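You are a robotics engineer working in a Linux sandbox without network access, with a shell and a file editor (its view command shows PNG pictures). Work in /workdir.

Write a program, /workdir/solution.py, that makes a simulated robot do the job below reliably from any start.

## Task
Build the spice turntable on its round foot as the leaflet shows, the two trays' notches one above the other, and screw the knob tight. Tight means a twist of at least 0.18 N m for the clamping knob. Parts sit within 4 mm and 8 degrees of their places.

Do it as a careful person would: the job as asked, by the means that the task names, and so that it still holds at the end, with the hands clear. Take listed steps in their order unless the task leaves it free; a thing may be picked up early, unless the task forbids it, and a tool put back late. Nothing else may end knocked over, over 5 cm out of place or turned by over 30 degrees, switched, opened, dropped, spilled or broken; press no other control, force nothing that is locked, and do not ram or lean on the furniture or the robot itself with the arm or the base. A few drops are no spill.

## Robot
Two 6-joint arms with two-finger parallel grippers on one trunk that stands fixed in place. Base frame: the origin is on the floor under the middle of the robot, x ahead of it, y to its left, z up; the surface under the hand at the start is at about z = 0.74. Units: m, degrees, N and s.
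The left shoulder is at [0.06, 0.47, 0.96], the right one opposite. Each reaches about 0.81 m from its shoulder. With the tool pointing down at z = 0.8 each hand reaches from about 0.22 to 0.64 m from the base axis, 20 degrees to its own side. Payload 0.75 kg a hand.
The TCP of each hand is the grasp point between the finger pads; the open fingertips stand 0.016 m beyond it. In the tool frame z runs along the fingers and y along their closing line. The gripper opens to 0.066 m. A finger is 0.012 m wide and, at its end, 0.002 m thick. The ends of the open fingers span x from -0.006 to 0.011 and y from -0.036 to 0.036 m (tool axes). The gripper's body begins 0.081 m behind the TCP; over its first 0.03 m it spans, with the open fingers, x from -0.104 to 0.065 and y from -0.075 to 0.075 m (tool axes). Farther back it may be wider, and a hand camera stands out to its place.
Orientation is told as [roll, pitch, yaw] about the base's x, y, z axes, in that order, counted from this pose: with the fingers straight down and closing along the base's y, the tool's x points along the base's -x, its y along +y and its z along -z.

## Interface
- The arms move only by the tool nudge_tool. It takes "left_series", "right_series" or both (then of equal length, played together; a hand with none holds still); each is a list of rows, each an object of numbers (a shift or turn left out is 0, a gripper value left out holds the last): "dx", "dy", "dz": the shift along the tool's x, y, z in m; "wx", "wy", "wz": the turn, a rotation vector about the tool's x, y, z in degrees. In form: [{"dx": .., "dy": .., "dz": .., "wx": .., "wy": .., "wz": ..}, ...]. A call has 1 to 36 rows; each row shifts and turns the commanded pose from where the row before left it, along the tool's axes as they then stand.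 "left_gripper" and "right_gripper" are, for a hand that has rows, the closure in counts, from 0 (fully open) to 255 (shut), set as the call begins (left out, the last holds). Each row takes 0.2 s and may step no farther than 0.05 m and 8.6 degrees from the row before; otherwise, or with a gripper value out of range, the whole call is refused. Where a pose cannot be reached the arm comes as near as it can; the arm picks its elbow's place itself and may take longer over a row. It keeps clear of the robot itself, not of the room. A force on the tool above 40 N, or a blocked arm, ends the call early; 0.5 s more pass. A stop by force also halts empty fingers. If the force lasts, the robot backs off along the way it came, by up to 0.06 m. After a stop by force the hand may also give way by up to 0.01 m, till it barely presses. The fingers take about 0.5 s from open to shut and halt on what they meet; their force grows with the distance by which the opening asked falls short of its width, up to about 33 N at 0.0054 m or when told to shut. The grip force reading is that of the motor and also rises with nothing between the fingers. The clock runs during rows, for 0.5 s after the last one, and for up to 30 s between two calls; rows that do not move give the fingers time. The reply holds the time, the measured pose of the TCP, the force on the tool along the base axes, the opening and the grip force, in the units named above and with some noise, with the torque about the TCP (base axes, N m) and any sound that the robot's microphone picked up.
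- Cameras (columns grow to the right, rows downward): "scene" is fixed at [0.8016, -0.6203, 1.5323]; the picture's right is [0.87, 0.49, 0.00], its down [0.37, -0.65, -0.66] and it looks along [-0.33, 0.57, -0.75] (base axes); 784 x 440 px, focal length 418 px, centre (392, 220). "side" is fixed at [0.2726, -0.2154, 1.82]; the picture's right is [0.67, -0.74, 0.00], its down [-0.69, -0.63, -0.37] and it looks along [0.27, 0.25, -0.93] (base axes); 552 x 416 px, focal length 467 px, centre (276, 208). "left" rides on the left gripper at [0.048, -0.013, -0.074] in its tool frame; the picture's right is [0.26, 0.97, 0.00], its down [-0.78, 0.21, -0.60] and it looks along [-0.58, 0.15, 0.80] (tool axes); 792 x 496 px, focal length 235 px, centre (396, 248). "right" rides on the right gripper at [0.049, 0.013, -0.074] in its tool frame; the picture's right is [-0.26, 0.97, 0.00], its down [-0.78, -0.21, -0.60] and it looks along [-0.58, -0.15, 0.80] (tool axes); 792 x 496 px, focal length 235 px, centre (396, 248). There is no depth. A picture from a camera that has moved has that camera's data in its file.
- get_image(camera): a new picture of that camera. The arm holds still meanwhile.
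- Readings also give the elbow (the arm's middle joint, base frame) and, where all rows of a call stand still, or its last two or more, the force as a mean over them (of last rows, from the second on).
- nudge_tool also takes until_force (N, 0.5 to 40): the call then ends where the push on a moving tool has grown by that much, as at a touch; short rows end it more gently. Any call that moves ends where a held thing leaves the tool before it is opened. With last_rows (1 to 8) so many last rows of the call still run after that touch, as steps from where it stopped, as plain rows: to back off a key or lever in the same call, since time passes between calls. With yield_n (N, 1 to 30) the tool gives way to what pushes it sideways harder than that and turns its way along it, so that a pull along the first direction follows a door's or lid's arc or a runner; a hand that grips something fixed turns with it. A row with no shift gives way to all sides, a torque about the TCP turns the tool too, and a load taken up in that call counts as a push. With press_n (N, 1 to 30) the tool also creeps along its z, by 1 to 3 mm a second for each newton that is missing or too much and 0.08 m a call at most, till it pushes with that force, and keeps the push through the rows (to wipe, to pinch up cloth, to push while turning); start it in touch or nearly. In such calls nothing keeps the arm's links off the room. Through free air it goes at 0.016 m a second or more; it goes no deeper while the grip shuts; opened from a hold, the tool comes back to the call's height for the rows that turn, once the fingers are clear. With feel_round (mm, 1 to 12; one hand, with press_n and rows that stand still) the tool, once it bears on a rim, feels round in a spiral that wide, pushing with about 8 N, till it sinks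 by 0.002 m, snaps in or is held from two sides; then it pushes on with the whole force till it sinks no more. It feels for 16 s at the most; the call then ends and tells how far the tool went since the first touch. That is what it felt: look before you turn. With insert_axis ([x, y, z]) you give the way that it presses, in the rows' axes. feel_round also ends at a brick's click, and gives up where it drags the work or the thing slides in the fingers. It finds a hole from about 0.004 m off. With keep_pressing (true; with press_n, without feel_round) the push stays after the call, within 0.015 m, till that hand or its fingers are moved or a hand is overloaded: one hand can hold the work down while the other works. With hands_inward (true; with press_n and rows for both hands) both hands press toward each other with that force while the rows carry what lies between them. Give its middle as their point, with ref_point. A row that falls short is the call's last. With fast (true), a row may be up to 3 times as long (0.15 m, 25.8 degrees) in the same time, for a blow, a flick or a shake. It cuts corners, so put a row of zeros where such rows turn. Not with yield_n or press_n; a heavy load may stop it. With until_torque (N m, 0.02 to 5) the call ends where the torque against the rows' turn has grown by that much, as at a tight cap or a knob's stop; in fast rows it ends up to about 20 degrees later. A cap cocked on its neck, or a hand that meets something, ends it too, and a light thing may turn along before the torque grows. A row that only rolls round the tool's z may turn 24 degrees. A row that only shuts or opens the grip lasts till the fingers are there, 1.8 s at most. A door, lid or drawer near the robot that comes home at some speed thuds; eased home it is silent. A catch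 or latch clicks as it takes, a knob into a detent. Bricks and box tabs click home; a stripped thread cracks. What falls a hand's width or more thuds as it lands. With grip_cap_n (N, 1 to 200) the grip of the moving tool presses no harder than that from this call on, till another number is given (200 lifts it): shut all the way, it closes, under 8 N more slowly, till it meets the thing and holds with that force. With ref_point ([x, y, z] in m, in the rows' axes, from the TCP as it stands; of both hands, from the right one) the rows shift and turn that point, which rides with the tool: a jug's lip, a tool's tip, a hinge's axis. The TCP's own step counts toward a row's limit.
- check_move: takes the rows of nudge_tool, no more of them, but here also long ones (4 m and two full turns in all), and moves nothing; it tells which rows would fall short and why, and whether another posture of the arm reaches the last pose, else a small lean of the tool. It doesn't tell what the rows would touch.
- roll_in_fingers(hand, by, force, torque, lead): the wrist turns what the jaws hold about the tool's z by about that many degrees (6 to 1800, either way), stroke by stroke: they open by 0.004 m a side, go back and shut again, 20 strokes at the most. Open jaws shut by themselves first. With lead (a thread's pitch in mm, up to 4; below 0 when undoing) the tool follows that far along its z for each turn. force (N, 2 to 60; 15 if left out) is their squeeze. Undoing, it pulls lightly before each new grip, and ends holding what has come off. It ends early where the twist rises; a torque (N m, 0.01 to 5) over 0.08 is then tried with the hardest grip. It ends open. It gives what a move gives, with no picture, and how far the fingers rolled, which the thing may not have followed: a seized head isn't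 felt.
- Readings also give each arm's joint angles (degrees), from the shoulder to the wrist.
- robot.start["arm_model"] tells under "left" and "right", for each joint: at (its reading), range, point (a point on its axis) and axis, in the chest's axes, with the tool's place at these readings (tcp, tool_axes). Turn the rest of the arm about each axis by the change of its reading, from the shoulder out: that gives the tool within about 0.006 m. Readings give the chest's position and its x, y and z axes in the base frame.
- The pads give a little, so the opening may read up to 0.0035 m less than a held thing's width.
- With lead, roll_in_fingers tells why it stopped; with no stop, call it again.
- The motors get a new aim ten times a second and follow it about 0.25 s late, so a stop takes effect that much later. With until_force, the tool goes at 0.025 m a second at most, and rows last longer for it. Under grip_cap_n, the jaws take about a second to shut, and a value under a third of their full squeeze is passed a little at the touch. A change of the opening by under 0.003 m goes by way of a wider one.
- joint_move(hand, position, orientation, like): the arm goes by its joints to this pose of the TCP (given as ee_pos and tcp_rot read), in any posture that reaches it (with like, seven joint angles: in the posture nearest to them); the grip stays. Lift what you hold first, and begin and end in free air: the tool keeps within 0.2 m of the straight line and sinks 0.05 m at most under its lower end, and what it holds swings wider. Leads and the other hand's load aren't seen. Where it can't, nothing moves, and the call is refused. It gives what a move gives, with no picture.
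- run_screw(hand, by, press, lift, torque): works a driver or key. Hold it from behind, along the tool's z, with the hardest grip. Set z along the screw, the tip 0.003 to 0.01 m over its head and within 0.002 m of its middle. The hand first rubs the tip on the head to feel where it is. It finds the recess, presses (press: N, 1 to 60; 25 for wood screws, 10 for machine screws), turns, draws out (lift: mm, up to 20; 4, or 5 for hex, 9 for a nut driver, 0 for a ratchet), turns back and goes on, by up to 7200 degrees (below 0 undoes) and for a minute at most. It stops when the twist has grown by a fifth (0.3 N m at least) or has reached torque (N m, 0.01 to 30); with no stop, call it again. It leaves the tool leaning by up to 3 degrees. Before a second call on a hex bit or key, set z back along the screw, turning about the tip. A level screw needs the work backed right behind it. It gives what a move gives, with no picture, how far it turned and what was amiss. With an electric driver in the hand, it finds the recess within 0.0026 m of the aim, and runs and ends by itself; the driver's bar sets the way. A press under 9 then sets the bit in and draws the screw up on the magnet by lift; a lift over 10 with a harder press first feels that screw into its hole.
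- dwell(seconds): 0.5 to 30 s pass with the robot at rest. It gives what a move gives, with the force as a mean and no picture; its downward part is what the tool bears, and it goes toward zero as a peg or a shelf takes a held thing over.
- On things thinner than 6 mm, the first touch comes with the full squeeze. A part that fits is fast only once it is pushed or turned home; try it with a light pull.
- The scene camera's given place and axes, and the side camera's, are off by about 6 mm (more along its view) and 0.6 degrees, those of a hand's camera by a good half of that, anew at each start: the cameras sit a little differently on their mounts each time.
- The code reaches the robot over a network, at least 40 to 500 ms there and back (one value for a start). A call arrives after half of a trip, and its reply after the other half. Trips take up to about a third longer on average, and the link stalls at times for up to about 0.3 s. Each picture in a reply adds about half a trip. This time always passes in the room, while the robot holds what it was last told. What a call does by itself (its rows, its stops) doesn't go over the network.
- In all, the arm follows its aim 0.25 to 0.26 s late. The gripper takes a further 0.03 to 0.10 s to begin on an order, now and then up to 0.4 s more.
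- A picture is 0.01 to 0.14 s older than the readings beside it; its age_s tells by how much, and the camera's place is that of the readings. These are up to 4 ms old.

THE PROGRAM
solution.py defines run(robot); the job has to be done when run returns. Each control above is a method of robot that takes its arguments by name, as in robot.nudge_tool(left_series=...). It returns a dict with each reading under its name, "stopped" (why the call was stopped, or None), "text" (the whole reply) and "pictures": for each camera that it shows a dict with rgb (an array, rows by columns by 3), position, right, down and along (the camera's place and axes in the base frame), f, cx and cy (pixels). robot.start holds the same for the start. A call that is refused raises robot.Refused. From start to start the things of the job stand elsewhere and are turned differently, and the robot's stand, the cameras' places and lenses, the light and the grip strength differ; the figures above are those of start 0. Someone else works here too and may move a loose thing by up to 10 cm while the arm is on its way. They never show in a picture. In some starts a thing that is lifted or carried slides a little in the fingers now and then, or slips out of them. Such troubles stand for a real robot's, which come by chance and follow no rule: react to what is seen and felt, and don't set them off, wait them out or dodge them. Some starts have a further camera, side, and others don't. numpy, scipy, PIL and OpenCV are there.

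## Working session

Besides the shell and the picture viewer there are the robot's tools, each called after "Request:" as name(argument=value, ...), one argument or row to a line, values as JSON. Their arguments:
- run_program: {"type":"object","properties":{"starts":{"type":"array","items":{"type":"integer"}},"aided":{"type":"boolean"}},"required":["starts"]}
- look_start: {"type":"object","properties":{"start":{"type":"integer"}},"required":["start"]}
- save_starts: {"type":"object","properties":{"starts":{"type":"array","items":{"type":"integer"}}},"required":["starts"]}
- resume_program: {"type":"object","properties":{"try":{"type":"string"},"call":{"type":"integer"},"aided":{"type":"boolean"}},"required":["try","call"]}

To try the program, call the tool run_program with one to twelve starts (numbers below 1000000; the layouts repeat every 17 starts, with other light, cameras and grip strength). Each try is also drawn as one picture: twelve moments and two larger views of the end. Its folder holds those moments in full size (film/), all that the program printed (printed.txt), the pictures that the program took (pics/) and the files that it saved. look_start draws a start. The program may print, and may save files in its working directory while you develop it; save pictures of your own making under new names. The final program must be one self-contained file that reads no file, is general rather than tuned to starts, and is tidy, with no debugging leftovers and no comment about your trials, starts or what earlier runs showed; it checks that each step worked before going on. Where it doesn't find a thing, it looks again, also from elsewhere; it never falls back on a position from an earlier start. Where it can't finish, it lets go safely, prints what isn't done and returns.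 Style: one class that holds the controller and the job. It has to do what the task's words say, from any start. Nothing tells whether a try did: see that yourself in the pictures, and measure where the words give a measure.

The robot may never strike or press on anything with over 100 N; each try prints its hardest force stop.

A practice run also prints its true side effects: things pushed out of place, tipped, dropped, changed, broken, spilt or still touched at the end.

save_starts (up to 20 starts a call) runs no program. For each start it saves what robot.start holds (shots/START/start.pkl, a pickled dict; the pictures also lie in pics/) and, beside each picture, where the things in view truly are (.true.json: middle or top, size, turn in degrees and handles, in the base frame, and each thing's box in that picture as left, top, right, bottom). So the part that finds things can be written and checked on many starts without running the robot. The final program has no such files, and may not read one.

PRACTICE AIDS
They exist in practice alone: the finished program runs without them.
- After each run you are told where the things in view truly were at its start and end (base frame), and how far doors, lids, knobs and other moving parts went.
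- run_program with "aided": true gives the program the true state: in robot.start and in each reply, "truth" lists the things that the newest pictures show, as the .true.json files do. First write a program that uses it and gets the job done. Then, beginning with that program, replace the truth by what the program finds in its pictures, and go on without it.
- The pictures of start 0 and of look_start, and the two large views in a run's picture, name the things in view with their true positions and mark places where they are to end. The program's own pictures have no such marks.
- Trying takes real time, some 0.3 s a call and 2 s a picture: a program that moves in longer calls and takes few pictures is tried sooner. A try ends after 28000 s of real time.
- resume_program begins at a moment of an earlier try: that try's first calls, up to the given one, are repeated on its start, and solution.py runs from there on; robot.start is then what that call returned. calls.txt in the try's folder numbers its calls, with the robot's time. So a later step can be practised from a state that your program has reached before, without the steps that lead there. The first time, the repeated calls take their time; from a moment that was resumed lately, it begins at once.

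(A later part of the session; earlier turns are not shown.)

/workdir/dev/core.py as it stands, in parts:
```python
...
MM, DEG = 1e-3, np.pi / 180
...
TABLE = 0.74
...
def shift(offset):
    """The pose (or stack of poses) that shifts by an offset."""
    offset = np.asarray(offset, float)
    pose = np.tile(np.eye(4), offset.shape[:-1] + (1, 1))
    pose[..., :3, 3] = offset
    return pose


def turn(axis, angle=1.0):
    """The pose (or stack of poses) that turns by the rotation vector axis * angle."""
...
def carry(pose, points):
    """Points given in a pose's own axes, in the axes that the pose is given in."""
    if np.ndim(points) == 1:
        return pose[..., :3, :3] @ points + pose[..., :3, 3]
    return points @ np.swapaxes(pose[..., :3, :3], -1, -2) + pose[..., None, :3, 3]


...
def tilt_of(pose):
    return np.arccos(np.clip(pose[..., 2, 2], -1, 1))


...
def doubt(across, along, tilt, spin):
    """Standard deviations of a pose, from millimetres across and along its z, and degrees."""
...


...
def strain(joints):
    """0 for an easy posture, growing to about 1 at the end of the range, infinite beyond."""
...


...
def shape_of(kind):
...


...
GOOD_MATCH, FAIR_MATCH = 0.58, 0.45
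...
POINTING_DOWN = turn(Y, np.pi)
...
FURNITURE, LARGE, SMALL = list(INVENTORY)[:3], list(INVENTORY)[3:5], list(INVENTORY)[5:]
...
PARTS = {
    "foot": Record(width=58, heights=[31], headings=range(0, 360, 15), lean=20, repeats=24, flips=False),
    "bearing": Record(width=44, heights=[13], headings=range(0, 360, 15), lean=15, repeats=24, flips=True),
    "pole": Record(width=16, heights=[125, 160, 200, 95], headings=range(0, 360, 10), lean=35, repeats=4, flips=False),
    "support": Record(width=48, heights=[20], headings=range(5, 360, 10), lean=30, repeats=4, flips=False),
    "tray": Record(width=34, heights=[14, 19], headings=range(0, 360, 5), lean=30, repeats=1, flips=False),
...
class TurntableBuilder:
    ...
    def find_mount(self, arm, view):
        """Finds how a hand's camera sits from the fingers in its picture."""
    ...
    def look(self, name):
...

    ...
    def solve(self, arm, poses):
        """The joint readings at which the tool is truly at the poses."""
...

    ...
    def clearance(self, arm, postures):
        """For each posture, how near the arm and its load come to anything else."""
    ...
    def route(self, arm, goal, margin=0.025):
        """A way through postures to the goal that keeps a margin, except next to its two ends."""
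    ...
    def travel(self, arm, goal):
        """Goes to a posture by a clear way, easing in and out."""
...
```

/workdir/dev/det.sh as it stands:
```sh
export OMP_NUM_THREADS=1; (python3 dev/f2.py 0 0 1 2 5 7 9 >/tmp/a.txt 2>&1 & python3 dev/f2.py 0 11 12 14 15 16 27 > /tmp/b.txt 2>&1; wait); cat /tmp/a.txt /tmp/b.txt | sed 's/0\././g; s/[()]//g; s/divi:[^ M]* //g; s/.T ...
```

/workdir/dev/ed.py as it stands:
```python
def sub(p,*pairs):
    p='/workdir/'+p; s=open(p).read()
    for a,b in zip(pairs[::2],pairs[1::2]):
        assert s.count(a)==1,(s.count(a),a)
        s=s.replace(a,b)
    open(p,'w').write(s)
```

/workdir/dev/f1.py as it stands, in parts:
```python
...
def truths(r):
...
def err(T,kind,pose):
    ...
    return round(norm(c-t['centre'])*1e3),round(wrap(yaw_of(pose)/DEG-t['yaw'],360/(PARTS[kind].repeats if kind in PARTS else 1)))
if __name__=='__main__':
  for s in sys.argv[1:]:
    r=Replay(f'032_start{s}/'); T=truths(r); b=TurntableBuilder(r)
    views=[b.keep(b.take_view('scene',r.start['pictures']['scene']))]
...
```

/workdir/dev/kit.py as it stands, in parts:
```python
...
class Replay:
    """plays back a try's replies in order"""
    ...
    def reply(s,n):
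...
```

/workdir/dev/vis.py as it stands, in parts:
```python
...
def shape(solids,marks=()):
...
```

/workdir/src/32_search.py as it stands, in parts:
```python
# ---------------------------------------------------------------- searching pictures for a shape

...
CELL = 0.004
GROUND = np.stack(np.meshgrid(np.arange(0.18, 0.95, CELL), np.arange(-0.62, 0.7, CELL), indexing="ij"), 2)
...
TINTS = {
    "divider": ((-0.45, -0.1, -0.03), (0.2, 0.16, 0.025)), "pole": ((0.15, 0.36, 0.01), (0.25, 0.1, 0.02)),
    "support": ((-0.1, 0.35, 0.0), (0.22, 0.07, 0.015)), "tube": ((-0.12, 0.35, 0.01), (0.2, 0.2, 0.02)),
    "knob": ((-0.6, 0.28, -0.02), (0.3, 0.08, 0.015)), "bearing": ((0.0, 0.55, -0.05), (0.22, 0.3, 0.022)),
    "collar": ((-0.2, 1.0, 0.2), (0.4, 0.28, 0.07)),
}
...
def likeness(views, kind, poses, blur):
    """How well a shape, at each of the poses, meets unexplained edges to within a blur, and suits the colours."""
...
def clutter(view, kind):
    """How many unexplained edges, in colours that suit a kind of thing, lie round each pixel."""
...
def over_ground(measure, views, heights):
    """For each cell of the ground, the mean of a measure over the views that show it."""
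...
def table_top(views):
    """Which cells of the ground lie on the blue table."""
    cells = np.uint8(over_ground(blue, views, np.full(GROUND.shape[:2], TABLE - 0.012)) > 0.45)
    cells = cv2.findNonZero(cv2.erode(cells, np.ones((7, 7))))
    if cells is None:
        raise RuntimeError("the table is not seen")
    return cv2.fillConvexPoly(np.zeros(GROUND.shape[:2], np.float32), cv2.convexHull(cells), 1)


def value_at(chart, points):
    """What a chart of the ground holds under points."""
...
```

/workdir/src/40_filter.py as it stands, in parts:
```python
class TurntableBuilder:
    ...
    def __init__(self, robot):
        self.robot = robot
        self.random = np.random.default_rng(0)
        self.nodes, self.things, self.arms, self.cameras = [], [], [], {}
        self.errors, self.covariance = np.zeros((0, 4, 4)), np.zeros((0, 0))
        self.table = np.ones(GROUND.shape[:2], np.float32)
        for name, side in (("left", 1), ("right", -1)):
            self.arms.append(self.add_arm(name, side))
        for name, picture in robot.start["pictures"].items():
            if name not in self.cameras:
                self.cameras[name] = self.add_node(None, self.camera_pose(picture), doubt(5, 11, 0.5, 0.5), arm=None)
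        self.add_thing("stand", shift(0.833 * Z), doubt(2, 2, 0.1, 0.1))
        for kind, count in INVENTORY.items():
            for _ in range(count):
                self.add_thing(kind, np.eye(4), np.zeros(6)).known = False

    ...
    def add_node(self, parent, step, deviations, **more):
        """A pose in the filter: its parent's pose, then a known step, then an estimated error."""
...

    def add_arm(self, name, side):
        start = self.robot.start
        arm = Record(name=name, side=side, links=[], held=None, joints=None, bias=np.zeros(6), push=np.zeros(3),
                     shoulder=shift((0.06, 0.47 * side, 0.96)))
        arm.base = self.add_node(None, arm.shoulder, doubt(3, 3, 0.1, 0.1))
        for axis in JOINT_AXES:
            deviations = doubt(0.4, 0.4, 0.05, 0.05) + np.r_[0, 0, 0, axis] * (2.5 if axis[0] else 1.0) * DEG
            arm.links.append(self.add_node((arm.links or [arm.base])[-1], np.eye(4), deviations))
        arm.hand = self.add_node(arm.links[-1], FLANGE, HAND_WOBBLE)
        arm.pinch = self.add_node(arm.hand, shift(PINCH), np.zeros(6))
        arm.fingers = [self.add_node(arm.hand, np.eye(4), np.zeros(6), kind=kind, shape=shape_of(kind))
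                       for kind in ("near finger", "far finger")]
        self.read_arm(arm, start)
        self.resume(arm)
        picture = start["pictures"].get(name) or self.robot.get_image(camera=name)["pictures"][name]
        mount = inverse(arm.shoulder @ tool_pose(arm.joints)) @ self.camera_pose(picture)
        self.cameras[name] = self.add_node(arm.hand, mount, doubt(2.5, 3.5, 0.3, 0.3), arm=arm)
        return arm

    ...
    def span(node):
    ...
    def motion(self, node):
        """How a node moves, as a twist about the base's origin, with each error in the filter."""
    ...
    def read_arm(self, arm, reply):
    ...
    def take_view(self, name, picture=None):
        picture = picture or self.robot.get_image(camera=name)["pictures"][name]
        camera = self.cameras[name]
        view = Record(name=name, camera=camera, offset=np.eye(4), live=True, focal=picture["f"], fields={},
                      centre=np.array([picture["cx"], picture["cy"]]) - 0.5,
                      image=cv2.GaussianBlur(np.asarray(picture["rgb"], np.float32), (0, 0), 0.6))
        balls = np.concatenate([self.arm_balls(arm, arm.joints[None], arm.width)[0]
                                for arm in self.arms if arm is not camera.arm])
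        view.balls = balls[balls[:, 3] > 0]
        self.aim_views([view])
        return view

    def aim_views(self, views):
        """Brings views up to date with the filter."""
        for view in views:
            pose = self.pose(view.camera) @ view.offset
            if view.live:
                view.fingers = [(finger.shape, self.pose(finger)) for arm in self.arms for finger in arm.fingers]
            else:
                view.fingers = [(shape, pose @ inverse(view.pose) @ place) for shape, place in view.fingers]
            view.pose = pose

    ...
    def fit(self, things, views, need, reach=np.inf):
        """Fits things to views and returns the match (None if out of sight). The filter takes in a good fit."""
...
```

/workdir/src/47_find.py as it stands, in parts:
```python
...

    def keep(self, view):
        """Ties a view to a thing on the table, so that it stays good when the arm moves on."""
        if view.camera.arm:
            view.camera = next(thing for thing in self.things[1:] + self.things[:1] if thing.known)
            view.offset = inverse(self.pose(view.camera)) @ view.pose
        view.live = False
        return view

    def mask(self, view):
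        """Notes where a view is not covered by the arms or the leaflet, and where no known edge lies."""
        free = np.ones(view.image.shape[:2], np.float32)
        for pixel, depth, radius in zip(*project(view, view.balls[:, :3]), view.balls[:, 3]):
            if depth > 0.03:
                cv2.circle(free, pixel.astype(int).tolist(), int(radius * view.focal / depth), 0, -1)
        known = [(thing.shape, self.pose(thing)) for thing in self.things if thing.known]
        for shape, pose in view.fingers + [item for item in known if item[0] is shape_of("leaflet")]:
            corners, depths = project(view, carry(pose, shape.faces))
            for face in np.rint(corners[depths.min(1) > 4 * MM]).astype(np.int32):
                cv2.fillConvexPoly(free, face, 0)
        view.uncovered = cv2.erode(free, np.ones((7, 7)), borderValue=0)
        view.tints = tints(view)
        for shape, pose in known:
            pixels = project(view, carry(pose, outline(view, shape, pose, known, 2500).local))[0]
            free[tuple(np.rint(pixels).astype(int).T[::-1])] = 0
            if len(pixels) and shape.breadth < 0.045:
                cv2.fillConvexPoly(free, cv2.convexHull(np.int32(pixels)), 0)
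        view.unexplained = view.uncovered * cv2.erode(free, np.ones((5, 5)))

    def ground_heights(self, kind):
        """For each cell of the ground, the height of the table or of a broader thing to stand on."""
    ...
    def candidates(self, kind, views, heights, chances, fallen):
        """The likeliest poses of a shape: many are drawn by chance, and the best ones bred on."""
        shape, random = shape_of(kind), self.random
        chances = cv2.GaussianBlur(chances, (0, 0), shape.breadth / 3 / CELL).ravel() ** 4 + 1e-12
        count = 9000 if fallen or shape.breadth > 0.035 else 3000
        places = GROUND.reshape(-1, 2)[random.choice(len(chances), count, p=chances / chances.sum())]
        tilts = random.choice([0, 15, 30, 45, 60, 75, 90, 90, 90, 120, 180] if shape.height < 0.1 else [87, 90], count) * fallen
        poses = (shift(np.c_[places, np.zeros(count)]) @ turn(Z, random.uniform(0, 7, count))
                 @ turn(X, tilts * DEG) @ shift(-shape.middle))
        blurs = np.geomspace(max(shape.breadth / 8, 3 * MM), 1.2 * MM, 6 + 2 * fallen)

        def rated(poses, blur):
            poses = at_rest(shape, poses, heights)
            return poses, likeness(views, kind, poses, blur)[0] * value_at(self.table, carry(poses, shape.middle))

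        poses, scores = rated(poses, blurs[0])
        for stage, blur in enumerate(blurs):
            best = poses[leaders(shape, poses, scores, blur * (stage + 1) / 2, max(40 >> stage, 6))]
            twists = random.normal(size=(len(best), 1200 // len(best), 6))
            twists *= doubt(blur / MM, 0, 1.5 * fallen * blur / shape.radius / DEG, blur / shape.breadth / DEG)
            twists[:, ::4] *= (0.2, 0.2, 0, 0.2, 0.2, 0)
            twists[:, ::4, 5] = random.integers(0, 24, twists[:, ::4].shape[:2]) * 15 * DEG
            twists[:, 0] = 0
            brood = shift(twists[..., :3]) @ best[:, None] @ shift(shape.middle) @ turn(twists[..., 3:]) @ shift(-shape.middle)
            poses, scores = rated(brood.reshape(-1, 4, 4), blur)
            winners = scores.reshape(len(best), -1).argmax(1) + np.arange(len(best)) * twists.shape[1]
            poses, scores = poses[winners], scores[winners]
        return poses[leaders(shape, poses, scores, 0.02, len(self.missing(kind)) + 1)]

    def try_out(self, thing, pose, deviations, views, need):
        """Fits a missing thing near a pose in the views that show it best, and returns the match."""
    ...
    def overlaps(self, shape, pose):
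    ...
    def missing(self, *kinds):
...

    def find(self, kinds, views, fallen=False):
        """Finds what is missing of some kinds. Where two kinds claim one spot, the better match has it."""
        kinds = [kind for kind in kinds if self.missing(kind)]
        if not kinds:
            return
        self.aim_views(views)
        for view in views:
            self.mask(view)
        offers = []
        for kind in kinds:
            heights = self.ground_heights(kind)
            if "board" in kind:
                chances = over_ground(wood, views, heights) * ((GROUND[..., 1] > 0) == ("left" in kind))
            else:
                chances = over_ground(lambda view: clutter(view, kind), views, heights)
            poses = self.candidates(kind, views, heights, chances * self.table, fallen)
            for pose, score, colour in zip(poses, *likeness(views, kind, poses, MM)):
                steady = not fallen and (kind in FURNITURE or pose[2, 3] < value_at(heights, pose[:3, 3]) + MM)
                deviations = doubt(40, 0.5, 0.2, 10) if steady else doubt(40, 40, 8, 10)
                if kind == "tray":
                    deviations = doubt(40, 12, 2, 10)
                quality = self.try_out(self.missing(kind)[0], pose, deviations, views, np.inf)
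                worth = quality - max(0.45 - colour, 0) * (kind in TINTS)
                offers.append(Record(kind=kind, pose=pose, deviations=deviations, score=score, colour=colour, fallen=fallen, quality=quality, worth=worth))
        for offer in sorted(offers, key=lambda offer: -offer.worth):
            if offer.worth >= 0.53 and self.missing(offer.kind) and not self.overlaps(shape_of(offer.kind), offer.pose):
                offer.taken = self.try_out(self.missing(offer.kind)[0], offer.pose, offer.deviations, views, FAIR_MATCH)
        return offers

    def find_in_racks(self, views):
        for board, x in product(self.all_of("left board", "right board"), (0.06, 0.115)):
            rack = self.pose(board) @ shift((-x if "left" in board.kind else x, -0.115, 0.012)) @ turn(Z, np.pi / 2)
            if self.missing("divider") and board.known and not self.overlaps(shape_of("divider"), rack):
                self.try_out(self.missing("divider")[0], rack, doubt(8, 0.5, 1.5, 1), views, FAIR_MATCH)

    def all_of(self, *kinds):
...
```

View /workdir/v/m.jpg

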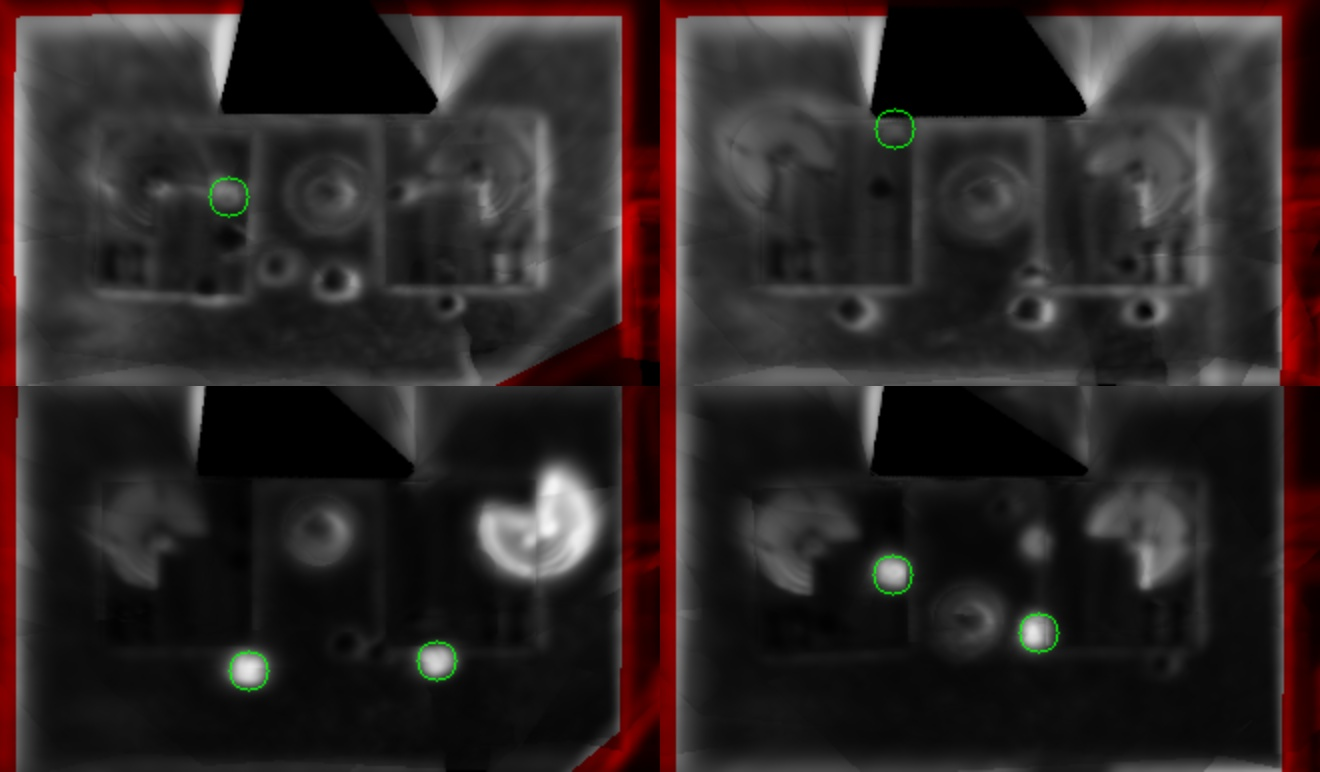

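```bash
cd /workdir && export OMP_NUM_THREADS=1; python3 - <<'E'
import sys; sys.path.insert(0,'dev')
from ed import sub
sub('src/32_search.py','''    """Which cells of the ground lie on the blue table."""''','''    """How well each cell of the ground lies on the blue table and within reach, from 0 to 1."""''',
'''    if cells is None:
        raise RuntimeError("the table is not seen")
    return cv2.fillConvexPoly(np.zeros(GROUND.shape[:2], np.float32), cv2.convexHull(cells), 1)
''','''    top = np.float32(np.hypot(GROUND[..., 0] - 0.06, np.abs(GROUND[..., 1]) - 0.47) < 0.8)
    if cells is not None:
        top *= cv2.fillConvexPoly(np.zeros_like(top), cv2.convexHull(cells), 1)
    return cv2.GaussianBlur(top, (0, 0), 0.025 / CELL, borderType=cv2.BORDER_CONSTANT) ** 3
''','"tube": ((-0.12, 0.35, 0.01), (0.2, 0.2, 0.02))','"tube": ((-0.05, 0.5, 0.015), (0.25, 0.3, 0.025))')
sub('src/40_filter.py','''    def add_arm(self''','''    def drop_nodes(self, count):
        """Keeps only so many of the filter's nodes."""
        self.nodes, self.errors = self.nodes[:count], self.errors[:count]
        self.covariance = self.covariance[:6 * count, :6 * count]

    def add_arm(self''','camera=camera, offset=np.eye(4), live=True','camera=camera, live=True','self.pose(view.camera) @ view.offset','self.pose(view.camera)')
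s=open('src/47_find.py').read()
a=s.index('    def keep('); b=s.index('    def mask(')
s=s[:a]+'''    def keep(self, view):
        """Gives a view a copy of its camera's node, so that it stays good when the arm moves on."""
        node = self.add_node(None, view.pose, np.zeros(6))
        copy = np.linalg.solve(self.motion(node)[:, self.span(node)], self.motion(view.camera))
        self.covariance[self.span(node)] = copy @ self.covariance
        self.covariance[:, self.span(node)] = self.covariance @ copy.T
        view.camera, view.live = node, False
        return view

'''+s[b:]
a=s.index('    def find(self'); b=s.index('    def find_in_racks')
s=s[:a]+'''    def find(self, kinds, views, fallen=False):
        """Finds what is missing of some kinds, the best matches first. Returns spots worth a closer look."""
        kinds, offers = [kind for kind in kinds if self.missing(kind)], []
        self.aim_views(views)
        for view in views if kinds else ():
            self.mask(view)
        for kind in kinds:
            heights = self.ground_heights(kind)
            if "board" in kind:
                chances = over_ground(wood, views, heights) * ((GROUND[..., 1] > 0) == ("left" in kind))
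            else:
                chances = over_ground(lambda view: clutter(view, kind), views, heights)
            poses = self.candidates(kind, views, heights, chances, fallen)
            for pose, colour in zip(poses, likeness(views, kind, poses, MM)[1]):
                steady = not fallen and (kind in FURNITURE or pose[2, 3] < value_at(heights, pose[:3, 3]) + MM)
                deviations = doubt(40, 12, 2, 10) if kind == "tray" else doubt(40, 0.5, 0.2, 10) if steady else doubt(40, 40, 8, 10)
                worth = self.try_out(self.missing(kind)[0], pose, deviations, views, np.inf)
                worth -= max(0.45 - colour, 0) * (kind in TINTS)
                offers.append(Record(kind=kind, pose=pose, deviations=deviations, worth=worth, spot=carry(pose, shape_of(kind).middle)))
        offers.sort(key=lambda offer: -offer.worth)
        self.note_offers(offers, fallen)
        for offer in offers:
            sure = not fallen or min(norm(offer.spot - view.pose[:3, 3]) for view in views) < 0.2 + 2 * shape_of(offer.kind).radius
            if sure and offer.worth >= 0.53 and self.missing(offer.kind) and not self.overlaps(shape_of(offer.kind), offer.pose):
                self.try_out(self.missing(offer.kind)[0], offer.pose, offer.deviations, views, FAIR_MATCH)
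        return list({offer.kind: offer.spot for offer in offers[::-1] if self.missing(offer.kind)}.values())

    def note_offers(self, offers, fallen):
        pass

'''+s[b:]
s+='''
    def register(self, view):
        """Corrects a view's pose by the large things in it, and tells whether that worked."""
        things = [thing for thing in self.all_of(*FURNITURE, *LARGE) if thing.known and thing.parent is None]
        return any((self.fit(things, [view], GOOD_MATCH) or 0) >= GOOD_MATCH for _ in range(4))

    def study(self, wanted, views):
        """Finds wanted things in views, the large ones first. Returns spots worth a closer look."""
        for kinds in (LARGE, FURNITURE, LARGE):
            for view in views:
                view.good = view.good or self.register(view)
            for thing in wanted:
                thing.known &= thing.kind not in kinds
            good = [view for view in views if view.good]
            spots = self.find(kinds, good)
        if all(self.cameras[view.name].arm is None for view in good):
            return spots
        self.find_in_racks(good)
        return spots + self.find(SMALL, good) + self.find(SMALL + ["tray"], good, fallen=True)

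    def lookouts(self, spots):
        """Arms and postures for a close look at each of the spots, high enough for what is missing."""
        floor = TABLE + 0.06 + max(thing.shape.height for thing in self.missing(*PARTS) or self.all_of("tube"))
        for spot, arm in product(spots, self.arms):
            ahead = spot - arm.shoulder[:3, 3]
            away, lean, aside = np.array(list(product((0.11, 0.16, 0.22, 0.3), (10, -10, 30, 50), (-30, 0, 30)))).T
            tools = (shift(spot) @ turn(Z, np.arctan2(ahead[1], ahead[0]) + aside * DEG) @ turn(Y, -lean * DEG)
                     @ POINTING_DOWN @ shift(np.outer(away, (0.2, 0, -1))))
            postures = self.solve(arm, tools)
            costs = strain(postures) + away / 0.05 + np.abs(lean) / 40
            costs[(self.clearance(arm, postures) < 0.025) | (tools[:, 2, 3] < floor)] = np.inf
            for side in (-30, 30) if spot[1] * arm.side >= 0 else ():
                if np.isfinite(costs.min()):
                    yield arm, postures[np.argmin(costs + np.abs(aside - side) / 20)]

    def tour(self):
        """Arms and postures for looking over the whole table from above."""
        for arm, (x, y, lean) in product(self.arms, ((0.48, 0.12, 20), (0.31, 0.12, 0), (0.55, 0.37, 15), (0.34, 0.4, 0))):
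            yield arm, self.overhead(arm, x, y, lean)

    def overhead(self, arm, x=0.34, y=0.4, lean=0):
        heading = turn(Z, (y - 0.47) * arm.side)
        return self.solve(arm, shift((x, y * arm.side, 1.045)) @ heading @ turn(Y, -lean * DEG) @ POINTING_DOWN)

    def gather(self, lookouts):
        """New views from those of the lookouts that have a clear way, and from the fixed cameras."""
        views = []
        for arm, posture in lookouts:
            if self.clearance(arm, posture[None])[0] > 0.02 and self.route(arm, posture) is not None:
                self.travel(arm, posture)
                views.append(self.keep(self.take_view(arm.name)))
        return views + [self.keep(self.take_view(name)) for name, camera in self.cameras.items() if not camera.arm]

    def search(self):
        """Looks for all that is missing: where it was last, over the whole table, and closely at likely spots."""
        wanted, views, count = self.missing(), [], len(self.nodes)
        spots = [np.r_[self.pose(thing)[:2, 3], TABLE] for thing in wanted if self.pose(thing)[2, 3] > 0.7]
        try:
            for attempt in range(7):
                if self.missing(*PARTS):
                    views += self.gather(self.tour() if attempt in (1, 4) else self.lookouts(spots[:4]))
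                    spots = self.study(wanted, views)
        finally:
            self.drop_nodes(count)
'''
open('src/47_find.py','w').write(s)
sub('src/47_find.py','''        chances = cv2.GaussianBlur(chances, (0, 0), shape.breadth / 3 / CELL).ravel() ** 4 + 1e-12
        count = 9000 if fallen or shape.breadth > 0.035 else 3000
''','''        table = table_top(views) if kind in SMALL else np.ones_like(chances)
        chances = cv2.GaussianBlur(chances * table, (0, 0), shape.breadth / 3 / CELL).ravel() ** 4 + 1e-12
        count = 15000 if fallen else 8000
''','value_at(self.table,','value_at(table,')
sub('src/40_filter.py','''        self.table = np.ones(GROUND.shape[:2], np.float32)
''','','camera=camera, live=True,','camera=camera, live=True, good=not camera.arm,')
E
./build.sh
cat > dev/f2.py <<'E'
from f1 import *
def run(s,loud):
    r=Replay(f'032_start{s}/'); T=truths(r); pics=r.start['pictures']; t0=time.time()
    class B(TurntableBuilder):
        def note_offers(b,offers,fallen):
            for kind in dict.fromkeys(o.kind for o in offers) if loud or fallen else ():
                print(' ',kind[:5],' | '.join(f"{'F'+str(round(tilt_of(o.pose)/DEG)) if fallen else ''} e{err(T,kind,o.pose)[0]} q{o.worth:.2f}" for o in offers if o.kind==kind))
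    b=B(r); m=[b.find_mount(a,b.take_view(a.name,pics[a.name])) for a in b.arms]
    def at(n):
        for a in b.arms: b.read_arm(a,r.reply(min(n-1,19)))
        (name,p),=r.reply(n)['pictures'].items(); return b.keep(b.take_view(name,p))
    fixed=(21,22) if int(s)%2 else (21,); print('==',s,m,end=' '); w=b.missing()
    views=[at(n) for n in fixed]; b.study(w,views); print('first',[t.kind for t in b.missing(*LARGE,*FURNITURE)],round(time.time()-t0))
    views+=[at(n) for n in (8,6,10,12,16,14,18,20)]; b.study(w,views)
    print('  ',''.join(str(int(v.good)) for v in views),' '.join(f"{t.kind[:4]}:{err(T,t.kind,b.pose(t)) if t.known else 'MISSING'}{'T'+str(round(tilt_of(b.pose(t))/DEG)) if t.known and tilt_of(b.pose(t))>.03 else ''}".replace(', ','/') for t in b.things[1:] if t.kind!='leaflet'),round(time.time()-t0),'s')
    return b,views,T
if __name__=='__main__':
    for s in sys.argv[2:]: run(s,int(sys.argv[1]))
E
time bash dev/det.sh | cut -c1-250
```

```text
== 0  first [] 5
   111111111 righ:5/0 left:5/0 tray:5/0 tray:5/0 foot:5/7 pole:5/0 supp:5/0 supp:5/-1 tube:5/2 bear:5/4 coll:5/2 knob:5/-5 39 s
== 1  first [] 6
  knob F40 e10 q.56
   1111111111 righ:9/0 left:11/0 tray:12/0 tray:10/-1 foot:10/-1 pole:10/-1 supp:10/0 supp:9/-1 tube:11/-1 bear:9/-4 coll:9/-1 knob:MISSING 52 s
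== 2  first ['right board', 'left board'] 4
  beari F14 e5 q.61
  pole F85 e373 q.31 | F98 e365 q.17
   111111111 righ:4/0 left:4/0 tray:4/0 tray:4/0 foot:4/0 pole:MISSING supp:3/1 supp:4/1 tube:3/0 bear:MISSING coll:3/1 knob:4/-4 40 s
== 5  first [] 8
   1111111111 righ:3/0 left:5/1 tray:6/0 tray:4/1 foot:4/3 pole:3/1 supp:4/1 supp:4/0 tube:5/0 bear:5/-6 coll:2/0 knob:4/3 46 s
== 7  first ['tray'] 5
   1111111111 righ:4/0 left:4/0 tray:4/0 tray:4/1T7 foot:4/3 pole:3/1 supp:3/0 supp:3/0 tube:4/0 bear:4/2 coll:3/0 knob:3/7 41 s
== 9  first [] 7
  suppo F63 e2 q.65
   1111111111 righ:2/0 left:2/0 tray:1/0 tray:2/0 foot:1/5 pole:1/0 supp:0/0 supp:MISSING tube:1/0 bear:1/-1 coll:2/0 knob:1/-4 55 s
== 11  first [] 7
  tube F87 e6 q.42
   1111111111 righ:4/0 left:6/0 tray:6/1 tray:5/1 foot:4/-4 pole:6/2 supp:5/1 supp:4/0 tube:MISSING bear:4/-7 coll:3/-1 knob:3/-6 48 s
== 12  first [] 8
   111111111 righ:8/0 left:9/1 tray:9/0 tray:9/1 foot:9/2 pole:7/0 supp:7/0 supp:6/0 tube:11/-1 bear:7/-2 coll:7/0 knob:10/2T16 44 s
== 14  first ['left board', 'tray'] 5
   111111110 righ:5/0 left:7/-1 tray:6/-1 tray:5/0 foot:6/-5 pole:4/0 supp:6/-1 supp:6/2T26 tube:5/0 bear:6/-6 coll:7/2 knob:5/2T12 37 s
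== 15  first [] 7
  suppo F12 e3 q.59
   1111111111 righ:1/0 left:3/0 tray:2/0 tray:1/0 foot:1/-7 pole:1/0 supp:2/0 supp:MISSING tube:2/1 bear:1/-3 coll:1/-1 knob:1/-2 47 s
== 16  first ['tray'] 6
  pole F89 e39 q.41 | F95 e64 q.38
  tube F71 e549 q.35 | F176 e8 q.00
   111111110 righ:9/0 left:7/0 tray:7/0 tray:9/1 foot:8/-1 pole:MISSING supp:5/0 supp:8/0 tube:MISSING bear:9/2T9 coll:8/1 knob:6/-7 46 s
== 27  first [] 6
   1111111111 righ:7/0 left:8/0 tray:8/0 tray:6/0 foot:7/5 pole:7/0 supp:7/0 supp:8/0 tube:7/3 bear:8/-5 coll:7/0 knob:7/-6 44 s
real	4m34.315s
user	7m24.561s
sys	0m3.161s
```

```bash
cd /workdir && ls runs | tr '\n' ' '; ls runs/018*/ | grep -v '^o0' ; cat dev/job1.py; cat dev/lay.py
```

```text
002_start0 003_start0 004_start0 005_start0 005_start11 005_start2 006_start11 006_start19 006_start2 007_start0 007_start8 008_start0 009_start0 010_start0 011_start0 012_start0 013_start4 014_start4 015_start8 016_start8 017_start8 018_start8 019_start8 020_start8 021_start8 022_start8 023_start8 024_start8 025_start8 026_start8 027_start8 028_start8 029_start8 030_start8 031_start8 032_start0 032_start1 032_start11 032_start12 032_start14 032_start15 032_start16 032_start2 032_start27 032_start5 032_start7 032_start9 calls.pkl
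calls.txt
ck13.pkl
ck26.pkl
ck75.pkl
film
film.png
out.txt
pics
printed.txt
solution.py
import sys;sys.path.insert(0,'/workdir/dev')
from harness import *
def job(b):
    seed(b)
    for arm in b.arms: park(b,arm); b.look(arm.name)
    foot=get(b,'foot')
    p=b.plan_transfer(foot,shift((.31,-.015,.74))@alike('foot')); b.pick(p); b.set_down(p); foot.built=True
    b.checkpoint('foot'); last=p.arm
    t=get(b,'bearing'); p=b.plan_transfer(t,b.pose(foot)@shift(.040*Z)@alike('bearing'),entry=.006); a=p.arm
    if a is not last: park(b,last)
    seat=inverse(b.pose(foot))@p.goal; b.pick(p)
    b.travel(a,b.posture_near(a,b.tool_for(a,shift(.02*Z)@p.goal)))
    b.line_up(a,foot,seat,.010,.5*MM); b.checkpoint('over')
    for h in (.003,-.002,-.01):
        b.glide(a,b.tool_for(a,shift(h*Z)@b.pose(foot)@seat),2*MM,free=False); b.loosen(foot,doubt(1,0,0,0)); b.look(a.name); print(to_twist(inverse(b.pose(foot)@seat)@b.pose(t))/U)
    b.glide(a,b.pose(a.hand),free=False)
    b.let_go(a,foot,b.pose(t),doubt(1,2,2,1)); t.built=True; b.look(a.name); print(to_twist(inverse(b.pose(foot)@seat)@b.pose(t))/U); tr(b,'foot','bearing'); b.checkpoint('bearing')
def run(robot): main(robot,job)
from kit import *
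from tools_truth import truth
ims=[]
R={'foot':70,'bearing':22,'pole':17,'support':27,'tray':105,'knob':21,'tube':15,'collar':16}
for s in range(17):
    im=np.full((330,520,3),255,np.uint8); k=430
    P=lambda x,y:(int(260-y*k),int(330-(x-.1)*k))
    for side in (1,-1): cv2.circle(im,P(.06,.47*side),int(.545*k),(200,200,255),1); cv2.circle(im,P(.06,.47*side),int(.66*k),(230,230,230),1)
    cv2.line(im,P(.17,1),P(.17,-1),(0,0,0))
    for t in truth(s):
        kd=kind_of(t); c=t['centre']
        if 'board' in kd:
            M=true_pose(t); cv2.polylines(im,[np.array([P(*carry(M,np.array([a*.15,b*.165,0]))[:2]) for a,b in((1,1),(1,-1),(-1,-1),(-1,1))])],True,(0,150,200))
        elif kd=='divider':
            M=true_pose(t); cv2.line(im,P(*carry(M,X*.04)[:2]),P(*carry(M,-X*.04)[:2]),(200,0,0),2)
        elif kd in R:
            cv2.circle(im,P(*c[:2]),int(R[kd]*k/1000),(0,0,255) if t['tilt'] else (0,0,0),1); cv2.putText(im,kd[:2] if kd!='tray' else '',np.add(P(*c[:2]),(-7,4)).tolist(),0,.36,(0,120,0))
            if kd=='tray':
                M=true_pose(t)
                for v in (X,-Y): cv2.line(im,P(*c[:2]),P(*carry(M,v*.105)[:2]),(0,0,0))
    cv2.putText(im,str(s),(5,20),0,.6,(0,0,0)); cv2.rectangle(im,(0,0),(519,329),(0,0,0)); ims.append(im)
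mont(ims[:9],'v/lay1.png',3); mont(ims[9:],'v/lay2.png',3)
```

```bash
cd /workdir && for r in 014_start4 015_start8 018_start8 019_start8 026_start8 029_start8 031_start8; do echo "#### $r"; tail -n +3 runs/$r/solution.py; done; python3 - <<'E'
import cv2,numpy as np
a,b=cv2.imread('/workdir/v/lay1.png'),cv2.imread('/workdir/v/lay2.png'); cv2.imwrite('/workdir/v/lay.png',cv2.resize(np.r_[a,b],None,fx=.8,fy=.8,interpolation=cv2.INTER_AREA))
E
```

```text
#### 014_start4
def job(b):
    a=b.arms[0]; P=b.pose(a.hand); print(P[:3,3],a.joints/DEG)
    for k in range(1,17):
        goal=shift((-.015*k,-.002*k,0))@P; goal[:3,:3]=turn(Z,-1.2*k*DEG)[:3,:3]@P[:3,:3]
        q=b.solve(a,goal); C=shift(.02*Z)@b.command_for(a,q)
        W=between(a.command,C,5); tw=to_twist(inverse(W[:-1])@W[1:])/(1,1,1,DEG,DEG,DEG)
        r=b.call('nudge_tool',left_series=[dict(zip(("dx","dy","dz","wx","wy","wz"),t.tolist())) for t in tw]); a.command=C
        if r['stopped']: a.command=tool_pose(a.joints)
        e=(goal-b.pose(a.hand))[:3,3]
        L=b.links_at(a,a.joints); L[5]=L[5]@inverse(FLANGE); ax=np.einsum('ijk,ik->ij',L[:,:3,:3],JOINT_AXES); tau=np.sum(ax*(np.cross(b.pose(a.hand)[:3,3]-L[:,:3,3],a.force)+r['left_torque']),1)
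        print(k,np.round(e*1e3),'lead',np.round((C-tool_pose(a.joints))[:3,3]*1e3),np.round((joints_for(C)-a.joints)/DEG,1),'F',a.force,'tau',np.round(tau,1))
        a.bias[:2]+=.4*e[:2]
    tr(b,'foot')
def run(robot): main(robot,job)
#### 015_start8
def off(b,t,anchor,seat): return np.round(to_twist(inverse(b.pose(anchor)@seat)@b.pose(t))/U,1)
def job(b):
    seed(b)
    for arm in b.arms: park(b,arm); b.look(arm.name)
    foot=get(b,'foot')
    p=b.plan_transfer(foot,shift((.31,-.015,.74))@upright(turn(Z,yaw_of(b.pose(foot))))@turn(Z,np.arange(-2,3)*10*DEG),np.abs(np.arange(-2,3))*.1); a=p.arm
    b.take_hold(p); b.drag(a,p.goal); b.loosen(a.pinch,2*GRIP_PLAY); b.look(a.name); M=upright(b.pose(foot)); M[2,3]=.74
    b.let_go(a,None,M,doubt(3,.2,.1,.1)); b.look(a.name); foot.built=True; print(b.pose(foot)[:3,3]); tr(b,'foot')
    b.checkpoint('foot'); last=p.arm
    for kind,z,entry in (('bearing',.040,.006),('pole',.0214,.035)):
        t=get(b,kind); p=b.plan_transfer(t,b.pose(foot)@shift(z*Z)@turn(Z,np.arange(24)*15*DEG),entry=entry); a=p.arm
        if a is not last: park(b,last)
        last=a
        seat=inverse(b.pose(foot))@p.goal; b.pick(p)
        b.travel(a,b.posture_near(a,b.tool_for(a,shift((entry+.012)*Z)@p.goal)))
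        b.line_up(a,foot,seat,entry+.004,.5*MM); b.checkpoint('over')
        for h in (entry-.003,entry-.008,-.005,-.015):
            b.glide(a,b.tool_for(a,shift(h*Z)@b.pose(foot)@seat),2*MM,free=False); b.look(a.name); print('OFF',h,off(b,t,foot,seat))
        b.glide(a,b.pose(a.hand),free=False)
        b.let_go(a,foot,b.pose(t),doubt(1,2,2,1)); t.built=True; b.look(a.name); print(off(b,t,foot,seat)); tr(b,'foot',kind); b.checkpoint(kind)
def run(robot): main(robot,job)
#### 018_start8
def off(b,t,anchor,z): return np.round(np.r_[(inverse(shift(b.pose(anchor)[:3,3]+z*Z))@b.pose(t))[:3,3]*1e3,b.pose(t)[:2,2]/DEG,yaw_of(b.pose(t))/DEG],1)
def job(b):
    a=b.arms[0]; t=a.held; foot=[t for t in b.things if t.kind=='foot'][0]; a.push=np.zeros(3)
    b.look('left'); seat=inverse(b.pose(foot))@shift(b.pose(foot)[:3,3]+.04*Z)@turn(Z,yaw_of(b.pose(t)))
    b.ease_in(a,foot,seat,.006,.022); print(off(b,t,foot,.04)); b.guide(a,(b.pose(t),-12*Z,3)); print(off(b,t,foot,.04)); b.guide(a,(b.pose(t),-2*Z,2))
    b.let_go(a,foot,b.pose(t),doubt(.5,1,1,.1)); t.built=True; b.look(a.name); print(off(b,t,foot,.04)); tr(b,'bearing'); b.checkpoint('bearing')
    t=get(b,'pole'); p=b.plan_transfer(t,b.pose(foot)@shift(.0214*Z)@turn(Z,np.arange(24)*15*DEG),entry=.035); a=p.arm
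    seat=inverse(b.pose(foot))@p.goal; b.pick(p); b.checkpoint('pole held')
    for k in range(4):
        b.ease_in(a,foot,seat,.035,.01); print(off(b,t,foot,.0214)); 
        if k<3: b.guide(a,(b.pose(t),0*Z,1),(shift(.02*Z)@b.pose(t),0*Z,4))
    b.guide(a,(b.pose(foot)@seat,-3*Z,10)); print(off(b,t,foot,.0214)); b.guide(a,(b.pose(t),-12*Z,3)); print(off(b,t,foot,.0214)); b.guide(a,(b.pose(t),-2*Z,2)); b.look(a.name); print(off(b,t,foot,.0214))
    b.let_go(a,foot,b.pose(t),doubt(.5,1,1,3)); t.built=True; b.look(a.name); print(off(b,t,foot,.0214)); tr(b,'foot','pole'); b.checkpoint('pole')
def run(robot): main(robot,job,'/workdir/runs/015_start8/ck76.pkl')
#### 019_start8
def thread(b,t,z,drop,costs=0.,seats=None):
    pole=built(b,'pole')[0]
    if seats is None: seats=shift(z*Z)@(alike(t.kind) if t.kind!='tray' else alike('pole'))
    if t.kind=='tray': costs=np.abs(wrap(yaw_of(b.pose(pole)@seats)-45*DEG))
    p=b.plan_transfer(t,b.pose(pole)@seats,costs,entry=.23-z,drop=drop); a=p.arm; o=b.other(a)
    if abs(b.pose(o.hand)[1,3])<.3: park(b,o)
    seat=inverse(b.pose(pole))@p.goal; b.pick(p); b.checkpoint(t.kind+' held')
    b.travel(a,b.posture_near(a,b.tool_for(a,shift((p.entry+.012)*Z)@p.goal)))
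    b.line_up(a,pole,shift((p.entry+.005)*Z)@seat,1*MM); print('over',off(b,t,pole,seat),off(b,pole,None,shift(b.pose(pole)[:3,3])))
    at=lambda h,w=0:b.pose(pole)@shift(h*Z)@turn(Z,w*DEG)@seat
    b.guide(a,(at(p.entry-.016),0*Z,5),(at(p.entry-.022,3),-1*Z,3),(at(p.entry-.026,-3),-1*Z,3),(at(p.entry-.035),-1*Z,3)); print('on',off(b,t,pole,seat))
    b.guide(a,(at(p.drop+.01),-1*Z,int((p.entry-p.drop)/.008)),(at(p.drop),-2*Z,3)); print('down',off(b,t,pole,seat))
    b.loosen(a.pinch,GRIP_PLAY); b.loosen(pole,doubt(.2,.1,.5,3)); b.look(a.name); print('down',off(b,t,pole,seat))
    b.let_go(a,pole,at(0),doubt(.4,1,.7,2)); t.built=True; b.loosen(pole,doubt(.2,.1,.5,3)); b.look(a.name); print('free',off(b,t,pole,seat),off(b,pole,None,shift(b.pose(pole)[:3,3]))); tr(b,'pole',t.kind); b.checkpoint(t.kind)
def job(b):
    pole=built(b,'pole')[0]; foot=built(b,'foot')[0]
    b.assume(pole,foot,shift(b.pose(foot)[:3,3]+.0214*Z)@turn(Z,yaw_of(b.pose(pole))),doubt(.3,.5,.7,3)); b.look('left'); b.look('scene')
    thread(b,get(b,'support'),.039,.04)
    thread(b,get(b,'tray'),.065,.04)
def run(robot): main(robot,job,'/workdir/runs/018_start8/ck75.pkl')
#### 026_start8
def job(b):
    b.look_with_both(b.arms[1]); thread(b,get(b,'collar'),.2003,.01)
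    pole=built(b,'pole')[0]; t=get(b,'knob')
    goals=b.pose(pole)@shift(.2163*Z)@alike('knob')
    p=b.plan_transfer(t,goals,entry=.014); a=p.arm; clear(b,a); b.pick(p)
    q=b.solve(a,b.tool_for(a,goals)); k=np.argmin(np.abs(q[:,5]+110*DEG)); seat=inverse(b.pose(pole))@goals[k]; print(q[k]/DEG)
    b.travel(a,b.posture_near(a,b.tool_for(a,shift(.025*Z)@goals[k])))
    b.line_up(a,pole,shift(.019*Z)@seat,.7*MM); print('over',off(b,t,pole,seat)); b.checkpoint('over')
    b.guide(a,(b.pose(pole)@shift(.010*Z)@seat,-3*Z,6)); b.look_with_both(a); print('on',off(b,t,pole,seat)); tr(b,'pole','knob')
    for k in range(4):
        M=b.pose(t); b.guide(a,*[(M@turn(Z,-j*5*DEG),-3*Z,1) for j in range(1,12)]); r=b.call('nudge_tool',**{a.name+'_series':[{}]*3}); print(off(b,t,pole,seat),r[a.name+'_torque']); tr(b,'pole','knob')
    b.checkpoint('turned')
def run(robot): main(robot,job,'/workdir/runs/024_start8/ck90.pkl')
#### 029_start8
def job(b):
    pole=built(b,'pole')[0]; a=b.arms[1]; t=a.held; o=b.arms[0]; up=built(b,'tray')[1]
    b.let_go(a,pole,b.pose(t),doubt(1,1,1,1)); b.loosen(pole,doubt(.2,.1,1.5,3)); b.look_with_both(a); tr(b,'knob','pole')
    G=np.array([shift((r,-.024,.010))@turn(Z,az*DEG)@turn(Y,-l*DEG)@POINTING_DOWN@shift(-PINCH) for az,r,l in product((0,-10),(.075,.085),(-70,-60))])
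    W=b.pose(up)@G; q=b.solve(o,W); balls=b.arm_balls(o,q,.0); room=b.gaps(balls).min(1); L=carry(inverse(b.pose(pole)),balls[...,:3].reshape(-1,3)).reshape(len(G),-1,3)
    sweep=(np.maximum(norm(L[...,:2],axis=2)-.115,.315-L[...,2])-balls[...,3]).min(1); st=strain(q)
    for k in range(len(G)): print(k,np.round(q[k]/DEG),round(room[k]*1e3,1),round(sweep[k]*1e3),round(st[k],1))
    k=np.argmin(st+b.crowding(room/2)+b.crowding(sweep/3)); print(k); assert np.isfinite(st[k])
    b.grip(o,0); b.travel(o,b.solve(o,W[k]@shift(-.05*Z))); b.look(o.name); b.settle(o,b.pose(up)@G[k],PINCH,1.5*MM,3); b.look_with_both(a)
    P=upright(b.pose(pole)); P[:2,3]=b.pose(pole.parent)[:2,3]
    K=b.pose(t); yaws=np.arange(0,360,15)*DEG; T=shift(carry(K,.021*Z))@turn(Z,yaws)@POINTING_DOWN; q=b.solve(a,T); k=np.argmin(np.abs(q[:,5])); T=T[k]; print(np.round(q[k]/DEG))
    b.grip(a,.058); b.travel(a,b.solve(a,T@shift(-.035*Z))); b.look_with_both(a); T[:3,3]=carry(b.pose(t),.021*Z); b.settle(a,T@shift(-.03*Z)); b.settle(a,T); b.look_with_both(a); tr(b,'knob','pole'); b.checkpoint('braced')
    for i in range(3):
        r=b.call('roll_in_fingers',hand=a.name,by=720,force=15,torque=.25,lead=1.5); print(r['text']); print((b.pose(a.hand)-T)[:3,3]*1e3,a.joints/DEG); b.loosen(pole,doubt(.2,.1,1.5,5)); b.loosen(t,doubt(.1,3,.1,.1)); b.look_with_both(a); tr(b,'knob','pole'); b.checkpoint('rolled')
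def run(robot): main(robot,job,'/workdir/runs/026_start8/ck68.pkl')
#### 031_start8
def roll(b,a,ang,step,**k):
    n=int(abs(ang)/step)+1; q=a.joints[5]
    for f in range(0,n,36):
        r=b.call('nudge_tool',**{a.name+'_series':[{'wz':ang/n}]*min(36,n-f)},**k)
        if r['stopped']: a.command=tool_pose(a.joints); break
        a.command=a.command@turn(Z,ang/n*min(36,n-f)*DEG)
    b.say('roll',round(ang),'did',round((a.joints[5]-q)/DEG,1),'T',r[a.name+'_torque'],'F',a.force,'off',(b.pose(a.hand)-b.T)[:3,3]*1e3,'w',round(a.width*1e3,1),r[a.name+'_finger_force'],'brace',(b.pose(b.other(a).hand)-b.B)[:3,3]*1e3,b.other(a).force)
    return r
def job(b):
    pole=built(b,'pole')[0]; a=b.arms[1]; t=get(b,'knob'); o=b.arms[0]; b.T=b.pose(a.hand); b.B=b.pose(o.hand)
    for i in range(9):
        roll(b,a,-150-a.joints[5]/DEG,22)
        b.settle(a,b.T@turn(Z,yaw_of(inverse(b.T)@b.pose(a.hand))),within=1.2*MM,tries=2)
        b.grip(a,.037)
        if i<6: r=roll(b,a,300,22)
        else:
            b.grip(a,0)
            for j in range(15):
                r=roll(b,a,20,11)
                if j%3==2: tr(b,'knob','pole')
                if r['right_torque'][2]>.85: break
            if r['right_torque'][2]>.85: break
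        b.grip(a,.056)
    tr(b,'knob','pole'); b.grip(a,.056); tr(b,'knob','pole','foot')
    b.look_with_both(a)
def run(robot): main(robot,job,'/workdir/runs/029_start8/ck23.pkl')
```

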